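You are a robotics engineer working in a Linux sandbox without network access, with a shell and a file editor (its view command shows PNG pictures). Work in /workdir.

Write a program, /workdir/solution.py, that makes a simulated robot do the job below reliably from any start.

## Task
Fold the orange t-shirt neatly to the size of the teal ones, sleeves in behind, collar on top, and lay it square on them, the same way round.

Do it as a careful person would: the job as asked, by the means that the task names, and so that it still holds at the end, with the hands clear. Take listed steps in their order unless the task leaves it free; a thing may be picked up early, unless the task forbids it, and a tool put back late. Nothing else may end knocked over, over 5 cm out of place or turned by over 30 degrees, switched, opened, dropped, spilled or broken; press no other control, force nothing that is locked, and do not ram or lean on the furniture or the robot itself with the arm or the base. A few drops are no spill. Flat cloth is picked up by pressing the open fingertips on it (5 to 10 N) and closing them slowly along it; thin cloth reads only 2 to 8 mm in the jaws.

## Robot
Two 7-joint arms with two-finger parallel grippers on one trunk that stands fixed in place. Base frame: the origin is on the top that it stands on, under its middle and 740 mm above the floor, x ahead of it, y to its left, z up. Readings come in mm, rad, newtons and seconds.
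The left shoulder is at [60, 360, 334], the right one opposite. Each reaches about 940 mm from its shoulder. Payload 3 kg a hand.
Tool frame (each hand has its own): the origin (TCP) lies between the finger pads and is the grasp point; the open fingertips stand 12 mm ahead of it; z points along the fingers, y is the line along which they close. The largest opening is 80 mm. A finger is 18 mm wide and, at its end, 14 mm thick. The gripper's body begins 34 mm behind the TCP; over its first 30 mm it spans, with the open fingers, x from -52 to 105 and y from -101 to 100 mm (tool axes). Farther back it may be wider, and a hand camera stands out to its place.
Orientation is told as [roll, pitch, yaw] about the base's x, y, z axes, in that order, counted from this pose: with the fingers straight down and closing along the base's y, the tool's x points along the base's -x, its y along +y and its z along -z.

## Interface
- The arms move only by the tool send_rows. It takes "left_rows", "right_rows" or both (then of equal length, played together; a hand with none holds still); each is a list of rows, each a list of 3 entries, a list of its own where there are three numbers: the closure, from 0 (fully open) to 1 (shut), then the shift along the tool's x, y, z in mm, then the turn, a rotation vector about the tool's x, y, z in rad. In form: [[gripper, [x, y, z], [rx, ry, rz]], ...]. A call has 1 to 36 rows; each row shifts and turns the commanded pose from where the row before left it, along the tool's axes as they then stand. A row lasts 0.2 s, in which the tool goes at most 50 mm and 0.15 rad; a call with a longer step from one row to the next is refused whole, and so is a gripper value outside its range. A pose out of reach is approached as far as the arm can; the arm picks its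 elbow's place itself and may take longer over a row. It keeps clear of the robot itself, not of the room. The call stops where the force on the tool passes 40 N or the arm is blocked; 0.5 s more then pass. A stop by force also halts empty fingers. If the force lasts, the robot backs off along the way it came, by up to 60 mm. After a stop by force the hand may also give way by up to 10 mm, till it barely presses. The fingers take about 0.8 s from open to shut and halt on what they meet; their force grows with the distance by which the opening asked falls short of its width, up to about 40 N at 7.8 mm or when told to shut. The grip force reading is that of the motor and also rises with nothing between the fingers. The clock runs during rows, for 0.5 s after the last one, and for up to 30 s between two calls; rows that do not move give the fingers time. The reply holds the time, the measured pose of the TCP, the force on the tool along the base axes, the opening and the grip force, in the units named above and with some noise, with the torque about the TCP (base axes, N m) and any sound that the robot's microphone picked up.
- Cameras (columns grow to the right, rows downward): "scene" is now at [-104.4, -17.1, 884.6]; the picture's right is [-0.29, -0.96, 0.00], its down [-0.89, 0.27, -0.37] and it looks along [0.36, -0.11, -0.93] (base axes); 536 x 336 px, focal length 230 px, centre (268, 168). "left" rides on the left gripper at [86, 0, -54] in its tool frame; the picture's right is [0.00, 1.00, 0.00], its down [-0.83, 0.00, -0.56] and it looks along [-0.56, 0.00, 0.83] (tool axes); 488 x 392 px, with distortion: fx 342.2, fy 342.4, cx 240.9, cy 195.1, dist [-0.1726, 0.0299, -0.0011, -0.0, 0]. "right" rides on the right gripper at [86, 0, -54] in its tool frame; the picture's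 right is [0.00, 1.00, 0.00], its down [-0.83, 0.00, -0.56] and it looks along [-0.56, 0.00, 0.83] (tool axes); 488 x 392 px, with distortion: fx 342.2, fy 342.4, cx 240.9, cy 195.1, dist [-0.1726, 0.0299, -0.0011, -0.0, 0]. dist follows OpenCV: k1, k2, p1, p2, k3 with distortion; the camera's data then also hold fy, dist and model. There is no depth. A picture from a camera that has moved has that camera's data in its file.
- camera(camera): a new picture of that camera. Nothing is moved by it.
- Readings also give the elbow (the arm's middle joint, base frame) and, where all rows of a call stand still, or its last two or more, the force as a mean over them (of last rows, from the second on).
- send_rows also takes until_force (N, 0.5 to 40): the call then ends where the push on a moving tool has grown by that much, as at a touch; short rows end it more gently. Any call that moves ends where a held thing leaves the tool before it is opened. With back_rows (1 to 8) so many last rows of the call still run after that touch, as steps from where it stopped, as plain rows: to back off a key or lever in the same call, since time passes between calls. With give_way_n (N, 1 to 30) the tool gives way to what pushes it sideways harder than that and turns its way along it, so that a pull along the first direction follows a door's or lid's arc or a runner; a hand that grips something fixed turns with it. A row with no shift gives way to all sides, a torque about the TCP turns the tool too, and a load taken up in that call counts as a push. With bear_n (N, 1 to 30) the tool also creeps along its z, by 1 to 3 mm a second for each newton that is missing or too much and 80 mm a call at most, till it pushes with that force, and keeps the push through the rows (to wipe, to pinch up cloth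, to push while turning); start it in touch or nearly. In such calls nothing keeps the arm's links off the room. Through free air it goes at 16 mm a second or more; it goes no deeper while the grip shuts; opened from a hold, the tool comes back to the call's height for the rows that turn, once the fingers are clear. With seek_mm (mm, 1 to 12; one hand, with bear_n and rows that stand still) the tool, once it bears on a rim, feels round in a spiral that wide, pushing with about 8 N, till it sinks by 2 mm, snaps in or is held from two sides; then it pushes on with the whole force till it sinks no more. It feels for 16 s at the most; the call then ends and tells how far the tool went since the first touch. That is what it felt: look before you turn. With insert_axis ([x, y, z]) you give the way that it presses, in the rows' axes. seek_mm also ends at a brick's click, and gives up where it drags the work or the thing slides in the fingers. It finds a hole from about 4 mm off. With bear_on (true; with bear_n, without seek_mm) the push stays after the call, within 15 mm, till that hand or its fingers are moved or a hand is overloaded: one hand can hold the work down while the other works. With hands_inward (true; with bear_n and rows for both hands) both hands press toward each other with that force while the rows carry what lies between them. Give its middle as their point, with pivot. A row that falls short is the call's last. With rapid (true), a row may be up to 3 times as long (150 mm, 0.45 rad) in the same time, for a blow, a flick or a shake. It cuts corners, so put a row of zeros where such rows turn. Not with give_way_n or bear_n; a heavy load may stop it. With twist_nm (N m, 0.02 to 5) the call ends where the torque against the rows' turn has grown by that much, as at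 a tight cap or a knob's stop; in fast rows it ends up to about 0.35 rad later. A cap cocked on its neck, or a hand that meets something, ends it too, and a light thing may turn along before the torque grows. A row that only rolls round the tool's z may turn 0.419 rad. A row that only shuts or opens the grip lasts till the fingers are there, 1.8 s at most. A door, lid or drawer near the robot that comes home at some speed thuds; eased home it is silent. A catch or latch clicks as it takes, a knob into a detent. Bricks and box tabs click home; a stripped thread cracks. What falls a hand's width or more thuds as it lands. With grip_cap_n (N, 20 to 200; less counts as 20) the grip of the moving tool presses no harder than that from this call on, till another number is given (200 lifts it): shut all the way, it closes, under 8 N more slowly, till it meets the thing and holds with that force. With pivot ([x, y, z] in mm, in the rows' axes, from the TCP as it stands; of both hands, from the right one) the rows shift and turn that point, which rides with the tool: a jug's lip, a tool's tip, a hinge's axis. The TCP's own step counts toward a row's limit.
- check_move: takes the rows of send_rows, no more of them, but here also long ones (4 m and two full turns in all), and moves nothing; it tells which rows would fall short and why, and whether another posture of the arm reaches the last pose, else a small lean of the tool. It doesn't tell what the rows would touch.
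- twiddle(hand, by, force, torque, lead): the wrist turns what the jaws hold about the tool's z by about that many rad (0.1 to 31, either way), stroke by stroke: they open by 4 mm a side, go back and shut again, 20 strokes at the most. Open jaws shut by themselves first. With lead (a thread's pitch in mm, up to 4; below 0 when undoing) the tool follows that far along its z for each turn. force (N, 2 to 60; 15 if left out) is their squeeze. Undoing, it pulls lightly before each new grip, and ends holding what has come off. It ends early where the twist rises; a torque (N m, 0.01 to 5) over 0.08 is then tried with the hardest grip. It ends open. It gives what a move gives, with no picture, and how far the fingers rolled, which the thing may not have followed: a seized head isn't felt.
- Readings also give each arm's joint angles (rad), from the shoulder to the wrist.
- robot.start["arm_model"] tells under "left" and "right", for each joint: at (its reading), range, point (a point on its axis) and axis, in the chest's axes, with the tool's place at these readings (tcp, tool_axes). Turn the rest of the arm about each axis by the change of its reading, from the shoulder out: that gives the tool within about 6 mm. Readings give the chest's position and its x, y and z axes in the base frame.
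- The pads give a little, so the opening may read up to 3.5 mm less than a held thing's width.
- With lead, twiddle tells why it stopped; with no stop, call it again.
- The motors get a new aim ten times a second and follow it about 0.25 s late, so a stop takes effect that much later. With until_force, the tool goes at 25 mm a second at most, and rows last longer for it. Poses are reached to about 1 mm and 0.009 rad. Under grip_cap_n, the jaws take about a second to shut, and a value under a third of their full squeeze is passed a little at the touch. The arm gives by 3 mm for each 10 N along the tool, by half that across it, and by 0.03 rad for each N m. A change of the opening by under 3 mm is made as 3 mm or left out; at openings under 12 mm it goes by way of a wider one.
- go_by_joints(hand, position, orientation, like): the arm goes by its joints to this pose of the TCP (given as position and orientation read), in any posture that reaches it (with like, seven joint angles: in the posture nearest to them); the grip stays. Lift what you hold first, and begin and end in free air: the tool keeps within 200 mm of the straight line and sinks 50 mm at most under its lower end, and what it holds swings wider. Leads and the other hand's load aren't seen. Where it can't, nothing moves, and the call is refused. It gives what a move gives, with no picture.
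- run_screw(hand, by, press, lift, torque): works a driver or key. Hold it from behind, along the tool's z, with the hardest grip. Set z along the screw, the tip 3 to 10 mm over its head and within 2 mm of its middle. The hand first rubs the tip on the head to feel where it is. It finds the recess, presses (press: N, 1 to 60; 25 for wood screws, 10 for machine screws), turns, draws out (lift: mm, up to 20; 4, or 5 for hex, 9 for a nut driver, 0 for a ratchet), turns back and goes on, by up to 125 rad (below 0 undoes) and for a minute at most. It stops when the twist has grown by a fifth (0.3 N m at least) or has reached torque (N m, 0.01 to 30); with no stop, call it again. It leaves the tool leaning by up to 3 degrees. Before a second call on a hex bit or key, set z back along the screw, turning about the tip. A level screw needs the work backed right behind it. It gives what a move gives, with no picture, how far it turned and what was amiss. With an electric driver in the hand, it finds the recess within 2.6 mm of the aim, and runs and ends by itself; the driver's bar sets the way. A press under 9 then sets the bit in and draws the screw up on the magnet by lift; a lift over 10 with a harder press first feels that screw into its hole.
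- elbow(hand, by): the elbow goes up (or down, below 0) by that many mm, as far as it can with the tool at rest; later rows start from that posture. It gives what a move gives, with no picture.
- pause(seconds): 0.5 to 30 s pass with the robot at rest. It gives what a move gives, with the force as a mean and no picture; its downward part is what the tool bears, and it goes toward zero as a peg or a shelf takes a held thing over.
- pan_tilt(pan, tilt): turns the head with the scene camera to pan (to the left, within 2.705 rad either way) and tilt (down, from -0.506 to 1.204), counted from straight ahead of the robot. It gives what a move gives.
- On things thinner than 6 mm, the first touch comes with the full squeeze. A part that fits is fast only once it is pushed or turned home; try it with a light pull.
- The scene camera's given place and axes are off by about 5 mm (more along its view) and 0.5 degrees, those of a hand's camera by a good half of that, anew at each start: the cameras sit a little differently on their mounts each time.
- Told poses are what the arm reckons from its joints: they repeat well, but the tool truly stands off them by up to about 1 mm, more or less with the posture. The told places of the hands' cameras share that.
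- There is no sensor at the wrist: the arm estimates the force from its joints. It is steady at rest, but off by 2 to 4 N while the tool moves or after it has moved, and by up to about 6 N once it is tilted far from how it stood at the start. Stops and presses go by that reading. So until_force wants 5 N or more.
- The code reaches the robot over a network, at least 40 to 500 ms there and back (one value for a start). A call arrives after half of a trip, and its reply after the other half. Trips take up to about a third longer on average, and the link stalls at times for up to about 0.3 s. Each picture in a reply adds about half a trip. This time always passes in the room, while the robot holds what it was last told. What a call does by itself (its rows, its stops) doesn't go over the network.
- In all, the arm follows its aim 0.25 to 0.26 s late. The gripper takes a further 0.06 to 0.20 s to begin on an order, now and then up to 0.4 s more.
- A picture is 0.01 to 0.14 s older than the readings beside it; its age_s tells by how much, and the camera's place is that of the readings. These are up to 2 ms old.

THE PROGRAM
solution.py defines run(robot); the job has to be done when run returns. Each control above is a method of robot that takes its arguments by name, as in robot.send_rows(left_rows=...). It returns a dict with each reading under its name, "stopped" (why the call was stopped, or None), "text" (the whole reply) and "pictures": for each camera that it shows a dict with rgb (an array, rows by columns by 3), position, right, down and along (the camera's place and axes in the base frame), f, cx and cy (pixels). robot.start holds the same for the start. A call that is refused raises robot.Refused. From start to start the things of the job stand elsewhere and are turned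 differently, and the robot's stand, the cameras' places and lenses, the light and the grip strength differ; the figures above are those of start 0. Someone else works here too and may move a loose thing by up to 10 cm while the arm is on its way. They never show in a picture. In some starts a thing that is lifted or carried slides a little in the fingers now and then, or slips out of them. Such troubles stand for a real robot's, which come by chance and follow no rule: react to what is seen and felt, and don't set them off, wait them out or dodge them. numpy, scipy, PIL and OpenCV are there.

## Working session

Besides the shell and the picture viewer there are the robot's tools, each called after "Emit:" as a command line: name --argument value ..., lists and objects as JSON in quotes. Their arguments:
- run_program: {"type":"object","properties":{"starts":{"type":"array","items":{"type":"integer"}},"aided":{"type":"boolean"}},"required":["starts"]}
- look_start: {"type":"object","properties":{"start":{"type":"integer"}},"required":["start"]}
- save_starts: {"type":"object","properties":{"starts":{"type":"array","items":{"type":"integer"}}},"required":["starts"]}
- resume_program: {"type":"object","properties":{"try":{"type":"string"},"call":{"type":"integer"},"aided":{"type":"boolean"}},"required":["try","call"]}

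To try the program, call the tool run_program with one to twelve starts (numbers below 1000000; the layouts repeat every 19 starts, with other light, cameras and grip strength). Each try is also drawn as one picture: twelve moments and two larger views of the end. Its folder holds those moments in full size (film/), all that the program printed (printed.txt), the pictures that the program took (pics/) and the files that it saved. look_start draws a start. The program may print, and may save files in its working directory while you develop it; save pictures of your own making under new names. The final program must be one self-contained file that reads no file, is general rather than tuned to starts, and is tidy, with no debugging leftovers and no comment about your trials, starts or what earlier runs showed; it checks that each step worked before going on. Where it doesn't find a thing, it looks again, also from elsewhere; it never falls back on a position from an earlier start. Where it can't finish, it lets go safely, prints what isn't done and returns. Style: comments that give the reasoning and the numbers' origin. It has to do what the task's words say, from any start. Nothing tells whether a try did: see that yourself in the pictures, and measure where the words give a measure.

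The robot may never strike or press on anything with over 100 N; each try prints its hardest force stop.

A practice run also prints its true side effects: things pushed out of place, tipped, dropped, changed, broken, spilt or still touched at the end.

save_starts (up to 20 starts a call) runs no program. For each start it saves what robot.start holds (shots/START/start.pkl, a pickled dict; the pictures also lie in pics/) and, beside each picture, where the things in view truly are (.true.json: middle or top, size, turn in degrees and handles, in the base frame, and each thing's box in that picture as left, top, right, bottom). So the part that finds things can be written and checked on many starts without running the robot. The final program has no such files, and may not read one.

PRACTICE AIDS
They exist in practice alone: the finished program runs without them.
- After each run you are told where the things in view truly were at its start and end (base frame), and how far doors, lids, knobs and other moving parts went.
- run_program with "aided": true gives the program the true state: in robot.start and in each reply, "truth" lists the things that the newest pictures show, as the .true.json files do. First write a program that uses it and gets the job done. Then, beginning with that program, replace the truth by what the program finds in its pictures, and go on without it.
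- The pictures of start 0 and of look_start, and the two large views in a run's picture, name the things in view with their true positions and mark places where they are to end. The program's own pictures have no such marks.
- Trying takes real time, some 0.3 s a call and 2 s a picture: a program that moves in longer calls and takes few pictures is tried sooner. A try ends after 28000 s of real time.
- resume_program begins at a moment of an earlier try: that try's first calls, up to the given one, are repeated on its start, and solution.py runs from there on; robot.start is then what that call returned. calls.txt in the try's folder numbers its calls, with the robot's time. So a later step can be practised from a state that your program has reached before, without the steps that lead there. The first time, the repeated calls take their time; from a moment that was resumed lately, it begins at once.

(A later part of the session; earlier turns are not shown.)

Emit:
run_program --starts '[76,77,78,79,83,84,85,88,89,90,91,93]' --aided true

```text
start 76: the program ran to its end; ended at 390 s after 199 calls; force stops 0; side effects: none; picture: runs/065_start76/film.png
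truly, at the start (base frame, mm): orange t-shirt middle [232.0, -69.0, 22.0], its own corners (two of the hem, then the upper outer ends) [[279.0, -39.0, 3.0], [229.0, -75.0, 2.0], [191.0, -12.0, 1.0], [291.0, -177.0, 2.0]], the middle of its top edge [191.0, -110.0, 2.0], 22% lying open
truly, at the end (base frame, mm): orange t-shirt middle [299.0, 255.0, 53.0], its own corners (two of the hem, then the upper outer ends) [[252.0, 261.0, 51.0], [223.0, 364.0, 53.0], [288.0, 247.0, 51.0], [260.0, 287.0, 50.0]], the middle of its top edge [181.0, 280.0, 38.0], 32% lying open; folded teal t-shirt middle [301.0, 257.0, 31.0], turned 83.0 degrees

start 77: the program ran to its end; ended at 312 s after 168 calls; force stops 0; side effects: none; picture: runs/065_start77/film.png
truly, at the start (base frame, mm): orange t-shirt middle [226.0, 44.0, 22.0], its own corners (two of the hem, then the upper outer ends) [[281.0, 49.0, 3.0], [220.0, 40.0, 2.0], [216.0, 114.0, 1.0], [228.0, -79.0, 2.0]], the middle of its top edge [171.0, 27.0, 2.0], 22% lying open; folded teal t-shirt middle [289.0, 472.0, 31.0], turned 93.0 degrees
truly, at the end (base frame, mm): orange t-shirt middle [280.0, 470.0, 55.0], its own corners (two of the hem, then the upper outer ends) [[221.0, 444.0, 48.0], [205.0, 549.0, 45.0], [262.0, 466.0, 51.0], [243.0, 394.0, 56.0]], the middle of its top edge [161.0, 477.0, 41.0], 29% lying open; folded teal t-shirt middle [281.0, 473.0, 31.0], turned 90.0 degrees; folded teal t-shirt middle [272.0, 470.0, 10.0], turned 89.0 degrees

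start 78: the program ran to its end; ended at 305 s after 156 calls; force stops 0; side effects: none; picture: runs/065_start78/film.png
truly, at the start (base frame, mm): orange t-shirt middle [295.0, 92.0, 22.0], its own corners (two of the hem, then the upper outer ends) [[345.0, 116.0, 3.0], [291.0, 86.0, 2.0], [262.0, 154.0, 1.0], [341.0, -22.0, 2.0]], the middle of its top edge [250.0, 57.0, 2.0], 22% lying open; folded teal t-shirt middle [292.0, 431.0, 31.0], turned 91.0 degrees; folded teal t-shirt middle [282.0, 426.0, 10.0], turned 89.0 degrees
truly, at the end (base frame, mm): orange t-shirt middle [299.0, 427.0, 54.0], its own corners (two of the hem, then the upper outer ends) [[229.0, 385.0, 51.0], [229.0, 408.0, 54.0], [268.0, 534.0, 42.0], [282.0, 451.0, 58.0]], the middle of its top edge [180.0, 441.0, 43.0], 29% lying open; folded teal t-shirt middle [288.0, 431.0, 31.0], turned 91.0 degrees; folded teal t-shirt middle [279.0, 428.0, 10.0], turned 90.0 degrees

start 79: the program ran to its end; ended at 350 s after 180 calls; force stops 1, the hardest at 40 N; side effects: none; picture: runs/065_start79/film.png
truly, at the start (base frame, mm): orange t-shirt middle [256.0, -8.0, 22.0], its own corners (two of the hem, then the upper outer ends) [[302.0, 23.0, 3.0], [253.0, -15.0, 2.0], [213.0, 48.0, 1.0], [318.0, -114.0, 2.0]], the middle of its top edge [216.0, -50.0, 2.0], 22% lying open; folded teal t-shirt middle [282.0, 493.0, 31.0], turned 60.0 degrees; folded teal t-shirt middle [273.0, 490.0, 10.0], turned 57.0 degrees
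truly, at the end (base frame, mm): orange t-shirt middle [279.0, 486.0, 53.0], its own corners (two of the hem, then the upper outer ends) [[202.0, 473.0, 51.0], [253.0, 610.0, 3.0], [260.0, 489.0, 46.0], [258.0, 526.0, 51.0]], the middle of its top edge [169.0, 536.0, 43.0], 32% lying open

start 83: the program ran to its end; ended at 208 s after 111 calls; force stops 0; side effects: none; picture: runs/065_start83/film.png
truly, at the start (base frame, mm): orange t-shirt middle [132.0, 84.0, 22.0], its own corners (two of the hem, then the upper outer ends) [[185.0, 100.0, 3.0], [127.0, 79.0, 2.0], [108.0, 150.0, 1.0], [159.0, -36.0, 2.0]], the middle of its top edge [81.0, 56.0, 2.0], 22% lying open
truly, at the end (base frame, mm): orange t-shirt middle [296.0, -156.0, 17.0], its own corners (two of the hem, then the upper outer ends) [[191.0, -14.0, 18.0], [271.0, -13.0, 6.0], [306.0, -317.0, 8.0], [323.0, -159.0, 1.0]], the middle of its top edge [348.0, -287.0, 8.0], 32% lying open; folded teal t-shirt middle [135.0, 570.0, 31.0], turned 62.0 degrees

start 84: the program ran to its end; ended at 360 s after 174 calls; force stops 0; side effects: none; picture: runs/065_start84/film.png
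truly, at the start (base frame, mm): orange t-shirt middle [316.0, 21.0, 22.0], its own corners (two of the hem, then the upper outer ends) [[367.0, 43.0, 3.0], [311.0, 16.0, 2.0], [285.0, 84.0, 1.0], [356.0, -95.0, 2.0]], the middle of its top edge [269.0, -12.0, 2.0], 22% lying open; folded teal t-shirt middle [276.0, 472.0, 31.0], turned 82.0 degrees; folded teal t-shirt middle [267.0, 476.0, 10.0], turned 79.0 degrees
truly, at the end (base frame, mm): orange t-shirt middle [273.0, 458.0, 57.0], its own corners (two of the hem, then the upper outer ends) [[213.0, 471.0, 45.0], [196.0, 473.0, 52.0], [258.0, 519.0, 50.0], [221.0, 484.0, 64.0]], the middle of its top edge [162.0, 476.0, 43.0], 26% lying open; folded teal t-shirt middle [270.0, 463.0, 31.0], turned 85.0 degrees; folded teal t-shirt middle [261.0, 466.0, 10.0], turned 83.0 degrees

start 85: the program ran to its end; ended at 359 s after 199 calls; force stops 0; side effects: none; picture: runs/065_start85/film.png
truly, at the start (base frame, mm): orange t-shirt middle [269.0, 4.0, 22.0], its own corners (two of the hem, then the upper outer ends) [[325.0, 5.0, 3.0], [263.0, 0.0, 2.0], [264.0, 74.0, 1.0], [264.0, -119.0, 2.0]], the middle of its top edge [213.0, -10.0, 2.0], 21% lying open; folded teal t-shirt middle [312.0, 253.0, 31.0], turned 89.0 degrees; folded teal t-shirt middle [302.0, 251.0, 10.0], turned 86.0 degrees
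truly, at the end (base frame, mm): orange t-shirt middle [302.0, 246.0, 57.0], its own corners (two of the hem, then the upper outer ends) [[244.0, 196.0, 46.0], [249.0, 341.0, 45.0], [314.0, 250.0, 47.0], [274.0, 151.0, 71.0]], the middle of its top edge [208.0, 288.0, 6.0], 27% lying open; folded teal t-shirt middle [330.0, 251.0, 31.0], turned 85.0 degrees; folded teal t-shirt middle [319.0, 252.0, 10.0], turned 84.0 degrees

start 88: the program ran to its end; ended at 75 s after 52 calls; force stops 1, the hardest at 41 N; side effects: none; picture: runs/065_start88/film.png
truly, at the start (base frame, mm): orange t-shirt middle [198.0, -156.0, 22.0], its own corners (two of the hem, then the upper outer ends) [[244.0, -126.0, 3.0], [195.0, -162.0, 2.0], [157.0, -99.0, 1.0], [257.0, -264.0, 2.0]], the middle of its top edge [157.0, -197.0, 2.0], 22% lying open
truly, at the end (base frame, mm): orange t-shirt middle [311.0, -273.0, 27.0], its own corners (two of the hem, then the upper outer ends) [[346.0, -334.0, 27.0], [334.0, -256.0, 23.0], [303.0, -173.0, 23.0], [318.0, -168.0, 1.0]], the middle of its top edge [279.0, -152.0, 11.0], 20% lying open; folded teal t-shirt middle [211.0, 167.0, 31.0], turned 68.0 degrees; folded teal t-shirt middle [201.0, 162.0, 10.0], turned 65.0 degrees

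start 89: the program ran to its end; ended at 389 s after 190 calls; force stops 1, the hardest at 40 N; side effects: none; picture: runs/065_start89/film.png
truly, at the start (base frame, mm): orange t-shirt middle [288.0, 42.0, 22.0], its own corners (two of the hem, then the upper outer ends) [[326.0, 82.0, 3.0], [286.0, 35.0, 2.0], [234.0, 87.0, 1.0], [371.0, -49.0, 2.0]], the middle of its top edge [258.0, -8.0, 2.0], 22% lying open; folded teal t-shirt middle [300.0, 484.0, 31.0], turned 68.0 degrees; folded teal t-shirt middle [290.0, 480.0, 10.0], turned 66.0 degrees
truly, at the end (base frame, mm): orange t-shirt middle [301.0, 482.0, 53.0], its own corners (two of the hem, then the upper outer ends) [[260.0, 502.0, 48.0], [244.0, 596.0, 52.0], [282.0, 493.0, 46.0], [264.0, 504.0, 68.0]], the middle of its top edge [196.0, 551.0, 43.0], 32% lying open; folded teal t-shirt middle [293.0, 488.0, 31.0], turned 70.0 degrees; folded teal t-shirt middle [286.0, 487.0, 10.0], turned 67.0 degrees

start 90: the program ran to its end; ended at 422 s after 206 calls; force stops 2, the hardest at 40 N; side effects: none; picture: runs/065_start90/film.png
truly, at the start (base frame, mm): orange t-shirt middle [107.0, 114.0, 22.0], its own corners (two of the hem, then the upper outer ends) [[154.0, 144.0, 3.0], [104.0, 108.0, 2.0], [66.0, 171.0, 1.0], [166.0, 6.0, 2.0]], the middle of its top edge [66.0, 73.0, 2.0], 22% lying open
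truly, at the end (base frame, mm): orange t-shirt middle [78.0, 580.0, 52.0], its own corners (two of the hem, then the upper outer ends) [[-12.0, 456.0, 4.0], [6.0, 672.0, 46.0], [46.0, 587.0, 50.0], [65.0, 490.0, 40.0]], the middle of its top edge [-37.0, 612.0, 43.0], 31% lying open; folded teal t-shirt middle [76.0, 589.0, 31.0], turned 82.0 degrees; lid middle [-230.0, 780.0, 114.0], turned 94.0 degrees

start 91: the program ran to its end; ended at 383 s after 181 calls; force stops 1, the hardest at 40 N; side effects: kite tee is still touched; picture: runs/065_start91/film.png
truly, at the start (base frame, mm): orange t-shirt middle [202.0, 158.0, 22.0], its own corners (two of the hem, then the upper outer ends) [[257.0, 167.0, 3.0], [197.0, 154.0, 2.0], [187.0, 227.0, 1.0], [213.0, 36.0, 2.0]], the middle of its top edge [148.0, 137.0, 2.0], 22% lying open; folded teal t-shirt middle [167.0, 544.0, 31.0], turned 82.0 degrees
truly, at the end (base frame, mm): orange t-shirt middle [169.0, 537.0, 55.0], its own corners (two of the hem, then the upper outer ends) [[87.0, 498.0, 47.0], [77.0, 585.0, 49.0], [152.0, 528.0, 52.0], [163.0, 528.0, 71.0]], the middle of its top edge [55.0, 561.0, 43.0], 29% lying open

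start 93: the program ran to its end; ended at 341 s after 196 calls; force stops 5, the hardest at 50 N; side effects: none; picture: runs/065_start93/film.png
truly, at the start (base frame, mm): orange t-shirt middle [273.0, 190.0, 22.0], its own corners (two of the hem, then the upper outer ends) [[325.0, 208.0, 3.0], [268.0, 185.0, 2.0], [247.0, 256.0, 1.0], [303.0, 71.0, 2.0]], the middle of its top edge [223.0, 161.0, 2.0], 22% lying open; folded teal t-shirt middle [242.0, 575.0, 31.0], turned 89.0 degrees; folded teal t-shirt middle [232.0, 573.0, 10.0], turned 87.0 degrees
truly, at the end (base frame, mm): orange t-shirt middle [243.0, 597.0, 52.0], its own corners (two of the hem, then the upper outer ends) [[176.0, 583.0, 50.0], [159.0, 646.0, 51.0], [221.0, 619.0, 46.0], [210.0, 626.0, 56.0]], the middle of its top edge [123.0, 623.0, 43.0], 29% lying open; folded teal t-shirt middle [234.0, 571.0, 31.0], turned 91.0 degrees
```

```bash
cd /workdir; ls runs | tail -14; wc -l src/*.py; cat dev/lg.sh; cat dev/tv.py
```

```text
064_start60
064_start74
065_start76
065_start77
065_start78
065_start79
065_start83
065_start84
065_start85
065_start88
065_start89
065_start90
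065_start91
065_start93
   127 src/a_base.py
   225 src/b_see.py
   179 src/c_arms.py
  1369 src/core.py
   350 src/d_spread.py
   219 src/e_fold.py
   251 src/f_slide.py
    18 src/g_main.py
    23 src/t1.py
    21 src/t10.py
     8 src/t2.py
    22 src/t3.py
    21 src/t4.py
    24 src/t5.py
    27 src/t6.py
    17 src/t7.py
    11 src/t8.py
    39 src/t9.py
    29 src/z_dev.py
  2980 total
r=$1; shift
for s in $@; do echo "=== $s"; grep -E "^(edge|collar|crease|strip|pile|route|lower|head|==|TROUBLE|REFUSED|CANT|ATTEMPT)|stopped" /workdir/runs/${r}_start$s/log.txt | sed 's/\(\.[0-9][0-9]\)[0-9]*/\1/g; s/ hand would fall short//; s/(1 is at the shoulder)//; s/; another posture.*//; s/(None, None)//' | cut -c1-${W:-190}; done
import sys,glob
from u import *
# top views: tv.py run cols x0,x1,y0,y1 z start:n:n:... 
run=sys.argv[1]; cols=int(sys.argv[2]); box=tuple(map(float,sys.argv[3].split(','))); z=float(sys.argv[4]); ims=[]
for spec in sys.argv[5:]:
    s,*nn=spec.split(':')
    for n in nn:
        for p in glob.glob(f'/workdir/runs/{run}_start{s}/pics/{int(n):03d}_*.png'):
            c=loadpic(p); res=(box[3]-box[2])/(1900//cols)
            im=np.ascontiguousarray(grid(top(c,*box,res,z),*box,res,50)); cv2.putText(im,s+'/'+p.split('/')[-1][:5],(3,16),0,.5,(0,0,255),1); ims.append(im)
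save('/tmp/m0.png',tile(ims,cols))
```

```bash
cd /workdir/src; cat a_base.py b_see.py
```

```text
import heapq

import cv2
import numpy as np
from scipy import ndimage
from scipy.spatial.transform import Rotation

# Lengths are in mm and angles in rad, in the base frame. A hand's place is
# that of its fingertips, which stand 12 mm ahead of the TCP.
SIDE = {"left": 1, "right": -1}
SHOULDER = {"left": np.array([60.0, 360.0]), "right": np.array([60.0, -360.0])}
TIP = 12.0
DOWN = np.diag([-1.0, 1.0, -1.0])  # tool axes with the fingers straight down
CAMERA_OUT = -np.pi / 2           # times SIDE: the yaw in the middle of the wrist's range


class Trouble(Exception):
    """A step did not give what the next one needs."""


class Missed(Trouble):
    """A pinch failed before anything was lifted, so the step can begin anew."""


# ---------------------------------------------------------------- geometry

def vec(*values):
    return np.array(values, float)


def norm(v):
    return float(np.linalg.norm(v))


def unit(v):
    return np.asarray(v, float) / max(norm(v), 1e-9)


def heading(v):
    return float(np.arctan2(v[1], v[0]))


def way(angle):
    return vec(np.cos(angle), np.sin(angle))


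def left_of(v):
    return vec(-v[1], v[0])


def wrap(angle):
    return (angle + np.pi) % (2 * np.pi) - np.pi


def other(hand):
    return "right" if hand == "left" else "left"


def tool_axes(roll=0.0, pitch=0.0, yaw=0.0):
    return Rotation.from_euler("xyz", [roll, pitch, yaw]).as_matrix() @ DOWN


def lean(toward, angle):
    """The turn that tips the wrist over the fingertips toward a direction."""
    return Rotation.from_rotvec(angle * vec(*left_of(toward), 0)).as_matrix()


def posture(hand, tip, axes):
    """Joint angles with the elbow up, for a wrist that leans in the arm's plane.

    From the arm model: the last joints lie 219 mm behind the fingertips and
    88 mm aside; upper arm and forearm span 326.6 and 392.8 mm, and their
    offsets at the elbow add 0.255 and 0.467 rad.
    """
    wrist = vec(*tip) - 219 * axes[:, 2] - [*SHOULDER[hand], 334]
    swing = heading(wrist)
    tilt = np.arctan2(-axes[:2, 2] @ way(swing), -axes[2, 2])
    out, up = norm(wrist[:2]) - 88 * np.cos(tilt), wrist[2] + 88 * np.sin(tilt)
    upper, fore, span = 326.6, 392.8, np.hypot(out, up)

    def corner(a, b, opposite):
        return np.arccos(np.clip((a * a + b * b - opposite ** 2) / (2 * a * b), -1, 1))

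    q4 = np.pi + 0.467 - corner(upper, fore, span)
    q2 = np.pi / 2 - np.arctan2(up, out) - corner(upper, span, fore) - 0.255
    yaw = heading(-(lean(way(swing), -tilt) @ axes)[:, 0])
    q7 = wrap(SIDE[hand] * (yaw - swing) + np.pi / 4) - np.pi / 4
    return [float(q) for q in (-SIDE[hand] * swing, q2, 0, q4, 0, np.pi - q2 - q4 + tilt, q7)]


def eased(hand, tip, axes, toward=None, least=0.0):
    """Lean the wrist away from the shoulder till the elbow (stop: 3.04) and the wrist (stop: -0.4) have room."""
    if toward is None:
        toward = unit(vec(*tip[:2]) - SHOULDER[hand])
    for angle in np.arange(least, 0.8, 0.03):
        leaning = lean(toward, angle) @ axes
        joints = posture(hand, tip, leaning)
        if joints[3] < 2.92 and joints[5] > -0.15:
            break
    return leaning


def nearest_x(y):
    """The least x for a low hand at this y, leaning by 0.6 rad.

    The wrist, then 124 mm beyond the fingertips, has to stay 290 mm from the
    shoulder; nearer than 115 mm the gripper's body would meet the head's mast.
    """
    return max(115.0, 60 + np.sqrt(max(290 ** 2 - (360 - abs(y)) ** 2, 0)) - 124)


def trail(height, length):
    """How far behind the hands the end of a dragged cloth lies.

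    The hanging part is a catenary, held taut by the friction (0.3) of the part
    that lies.
    """
    lying = np.linspace(1, length, 400)
    a = 0.3 * lying
    i = np.argmin(abs(lying + np.sqrt(height ** 2 + 2 * a * height) - length))
    return lying[i] + a[i] * np.arccosh(1 + height / a[i])


def height_for(distance, length):
    return min(range(40, int(length), 5), key=lambda z: abs(trail(z, length) - distance))


# ------------------------------------------------------------------ seeing

CELL = 2.0                   # mm a cell in the views from above
CORNER = vec(-240.0, -800.0)  # base x, y of cell 0, 0; rows run along x
CELLS = (500, 830)


def project(picture, points):
    """Pixels of base-frame points; far outside the picture where it can't see them."""
    rays = points - np.asarray(picture["position"])
    depth = rays @ np.asarray(picture["along"])
    x, y = (rays @ np.asarray(picture[k]) / np.maximum(depth, 1e-3) for k in ("right", "down"))
    r2 = np.minimum(x * x + y * y, 99)
    if "dist" in picture:
        k1, k2, p1, p2, k3 = picture["dist"]
        k = 1 + r2 * (k1 + r2 * (k2 + r2 * k3))
        x, y = (x * k + 2 * p1 * x * y + p2 * (r2 + 2 * x * x),
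                y * k + 2 * p2 * x * y + p1 * (r2 + 2 * y * y))
    pixels = np.stack([picture["cx"] + picture["f"] * x,
                       picture["cy"] + picture.get("fy", picture["f"]) * y], -1)
    pixels[(depth < 1) | (r2 > (1.3 if "dist" in picture else 9))] = -1e4
    return pixels.astype(np.float32)


def sample(picture, places, height):
    """Colours of a 2-D array of x, y places at a height; black where unseen."""
    points = np.concatenate([places, np.full(places.shape[:-1] + (1,), float(height))], -1)
    pixels = project(picture, points)
    return cv2.remap(picture["rgb"], pixels[..., 0], pixels[..., 1], cv2.INTER_LINEAR).astype(np.float32)


def disc(radius):
    size = 2 * int(round(radius / CELL)) + 1
    return cv2.getStructuringElement(cv2.MORPH_ELLIPSE, (size, size))


def morph(mask, operation, radius):
    return cv2.morphologyEx(mask.astype(np.uint8), operation, disc(radius)) > 0


def places_of(mask):
    return CORNER + CELL * np.argwhere(mask)


def at(grid, places):
    cells = np.rint((np.asarray(places) - CORNER) / CELL).astype(int)
    cells = np.clip(cells, 0, np.array(CELLS) - 1)
    return grid[cells[..., 0], cells[..., 1]]


PLACES = CORNER + CELL * np.moveaxis(np.indices(CELLS), 0, -1)


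class Patch:
    """The largest piece of a mask, with its holes (a print, a shadow) filled."""

    def __init__(self, mask):
        labels, count = ndimage.label(morph(morph(mask, cv2.MORPH_OPEN, 2), cv2.MORPH_CLOSE, 3))
        self.area = 0.0
        self.mask = np.zeros(CELLS, bool)
        if not count:
            return
        self.mask = ndimage.binary_fill_holes(labels == 1 + np.argmax(np.bincount(labels.ravel())[1:]))
        self.points = places_of(self.mask)
        self.area = len(self.points) * CELL ** 2
        self.middle = self.points.mean(0)
        rings, _ = cv2.findContours(self.mask.astype(np.uint8), cv2.RETR_EXTERNAL, cv2.CHAIN_APPROX_NONE)
        ring = CORNER + CELL * max(rings, key=len)[:, 0, ::-1]
        if np.sum(ring[:, 0] * np.roll(ring[:, 1], -1) - ring[:, 1] * np.roll(ring[:, 0], -1)) < 0:
            ring = ring[::-1]
        ring = ndimage.gaussian_filter1d(ring, 1.0, axis=0, mode="wrap")
        ring = np.vstack([ring, ring[:1]])
        run = np.r_[0, np.cumsum(np.linalg.norm(np.diff(ring, axis=0), axis=1))]
        even = np.arange(0, run[-1], CELL)
        self.outline = np.stack([np.interp(even, run, c) for c in ring.T], -1)  # anticlockwise

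    def extreme(self, direction):
        return self.outline[np.argmax(self.outline @ direction)]

    def inward(self, place, radius=45):
        """From a place on the outline toward the cloth around it."""
        near = self.points[np.linalg.norm(self.points - place, axis=1) < radius]
        return unit(near.mean(0) - place)

    def corners(self, least=0.8):
        """Indices into the outline where it turns outward sharply, over 24 mm each way."""
        before = self.outline - np.roll(self.outline, 12, 0)
        after = np.roll(self.outline, -12, 0) - self.outline
        bend = wrap(np.arctan2(after[:, 1], after[:, 0]) - np.arctan2(before[:, 1], before[:, 0]))
        peak = ndimage.maximum_filter1d(bend, 21, mode="wrap")
        return np.flatnonzero((bend == peak) & (bend > least))


class Box:
    """The rectangle round a folded shirt; `top` points to its collar end.

    It is set by the way that most of the outline runs. Without a guess for
    `top`, that is the short side with the notch and the sloping shoulders.
    """

    def __init__(self, patch, guess=None):
        along = np.roll(patch.outline, -5, 0) - np.roll(patch.outline, 5, 0)
        runs = np.exp(4j * np.arctan2(along[:, 1], along[:, 0]))
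        mean = runs.mean()
        for _ in range(3):
            mean = runs[abs(np.angle(runs / mean)) < 1.0].mean()
        sides = [way(np.angle(mean) / 4 + k * np.pi / 2) for k in range(4)]

        def notched(top):
            reach = patch.points @ top
            return np.ptp(reach) - np.count_nonzero(reach > reach.max() - 20) / 10

        self.top = max(sides, key=notched if guess is None else lambda top: top @ guess)
        self.side = -left_of(self.top)
        ends = np.percentile(patch.points @ self.top, [0.2, 99.8])
        flanks = np.percentile(patch.points @ self.side, [0.5, 99.5])
        self.length, self.width = np.ptp(ends) + CELL, np.ptp(flanks) + CELL
        self.middle = ends.mean() * self.top + flanks.mean() * self.side
        self.fill = patch.area / (self.length * self.width)

    def corners(self):
        return np.array([self.middle + i * self.length / 2 * self.top + j * self.width / 2 * self.side
                         for i, j in ((1, 1), (1, -1), (-1, -1), (-1, 1))])

    def outside(self, place):
        """How far a place lies outside the rectangle (below 0: inside)."""
        offset = np.asarray(place) - self.middle
        return np.maximum(abs(offset @ self.top) - self.length / 2, abs(offset @ self.side) - self.width / 2)


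class View:
    """A picture laid flat at one height and sorted by colour.

    Ratios of the channels hardly change with the light. In logs of red to green
    and green to blue, the table has about 0.15, 0.1, the floor 0.3, 0.2, the
    orange cloth 0.65, 0.6 and the teal cloth -0.4, 0.
    """

    def __init__(self, picture, height=3.0):
        self.picture = picture
        self.rgb = sample(picture, PLACES, height)
        self.seen = morph(self.rgb.max(-1) > 0, cv2.MORPH_ERODE, 4)
        red, green, blue = np.moveaxis(np.log(cv2.GaussianBlur(self.rgb, (0, 0), 0.6) + 4), -1, 0)
        self.warmth = red - blue
        self.light = green
        self.orange = self.seen & (red - green > 0.42) & (self.warmth > 0.8)
        self.teal = self.seen & (red - green < -0.14) & (green - blue > -0.15)
        self.blue = self.seen & (self.warmth < -0.15) & (green - blue < -0.15)

    def kite(self, cloth):
        """The print on the chest: its place, and the way to the hem if its tail shows.

        The kite's two blue panes have about 900 mm2; its thin white tail
        runs from 45 to 75 mm below their middle.
        """
        hull = np.zeros(CELLS, np.uint8)
        cv2.fillConvexPoly(hull, cv2.convexHull(np.argwhere(cloth.mask)[:, ::-1].astype(np.int32)), 1)
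        blue = places_of(morph(self.blue & (hull > 0), cv2.MORPH_OPEN, 2))
        if len(blue) < 25:
            return None, None
        middle = blue.mean(0)
        distance = np.linalg.norm(PLACES - middle, axis=-1)
        pale = cv2.morphologyEx(-self.warmth, cv2.MORPH_TOPHAT, disc(6)) > 0.2
        tail = places_of(pale & morph(cloth.mask, cv2.MORPH_ERODE, 4) & (distance > 44) & (distance < 85))
        return middle, unit(tail.mean(0) - middle) if len(tail) > 8 else None

    def far_edge(self):
        """Where the table ends ahead, and whether it ends in free air.

        The robot stands square to the table, so the edge is a step that most of
        a row shows: to the warmer floor, or else to the shade at a wall's foot.
        """
        x = PLACES[:, 0, 0]
        plain = (self.seen & ~morph(self.orange | self.teal, cv2.MORPH_DILATE, 8)
                 & (abs(PLACES[..., 1]) < 330) & (PLACES[..., 0] > 230))
        both = plain[:-6] & plain[6:]
        rows = np.flatnonzero(both.sum(1) > 80)

        def step(grid):
            return np.array([np.median((grid[r + 6] - grid[r])[both[r]]) for r in rows])

        warmer, darker = step(self.warmth), -step(self.light)
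        free = warmer.max() > 0.1
        rise = warmer if free else darker
        strong = np.flatnonzero(rise > 0.6 * rise.max())
        return float(np.mean(x[rows[strong[strong < strong[0] + 8]] + 3])), bool(free)


def stitching(view, cloth):
    """How plainly a line of stitches runs 9 to 24 mm inside each point of the outline.

    Cuffs and the hem have one, folds do not. The darkness of the line against
    its two sides is averaged over 44 mm of the outline.
    """
    along = np.roll(cloth.outline, -5, 0) - np.roll(cloth.outline, 5, 0)
    along /= np.linalg.norm(along, axis=1, keepdims=True) + 1e-9
    depths = np.arange(5.0, 29.0)
    inside = cloth.outline[:, None] + depths[None, :, None] * (along @ [[0, 1], [-1, 0]])[:, None]
    red = np.log(sample(view.picture, inside, 3)[..., 0] + 4)
    line = np.minimum(red[:, :-8], red[:, 8:]) - red[:, 4:-4]
    line = ndimage.maximum_filter1d(np.clip(line, -0.1, 0.12), 3, axis=1)
    return ndimage.uniform_filter1d(line, 22, axis=0, mode="wrap").max(1)


def collar(cloth, near, ahead):
    """The middle between the collar's peaks, the heading from the hem to it, and the misfit.

    It is sought at the cloth's end in the direction `ahead`, up to 30 mm beside
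    `near`. The profile is the flat shirt's: peaks 52 mm from the middle, the neck
    13 mm and the shoulder seams, 125 mm out, 38 mm below them.
    """
    offsets = cloth.points - near
    columns = np.clip(np.rint(offsets @ left_of(ahead) / CELL).astype(int) + 60, 0, 120)
    far = np.full(121, -999.0)
    np.maximum.at(far, columns, offsets @ ahead)
    across = np.arange(-42, 43) * CELL
    profile = -np.interp(abs(across), [0, 20, 38, 51, 62, 125], [13, 12, 7, 0, 12, 38])
    fits = []
    for shift in range(-15, 16):
        seen = far[18 + shift:103 + shift] - profile
        for slope in np.arange(-0.24, 0.25, 0.02):
            x = np.median(seen - slope * across)
            fits.append((np.minimum(abs(seen - slope * across - x), 25).mean(), x, shift * CELL, slope))
    misfit, x, y, slope = min(fits)
    return near + x * ahead + y * left_of(ahead), heading(ahead) - np.arctan(slope), misfit
```

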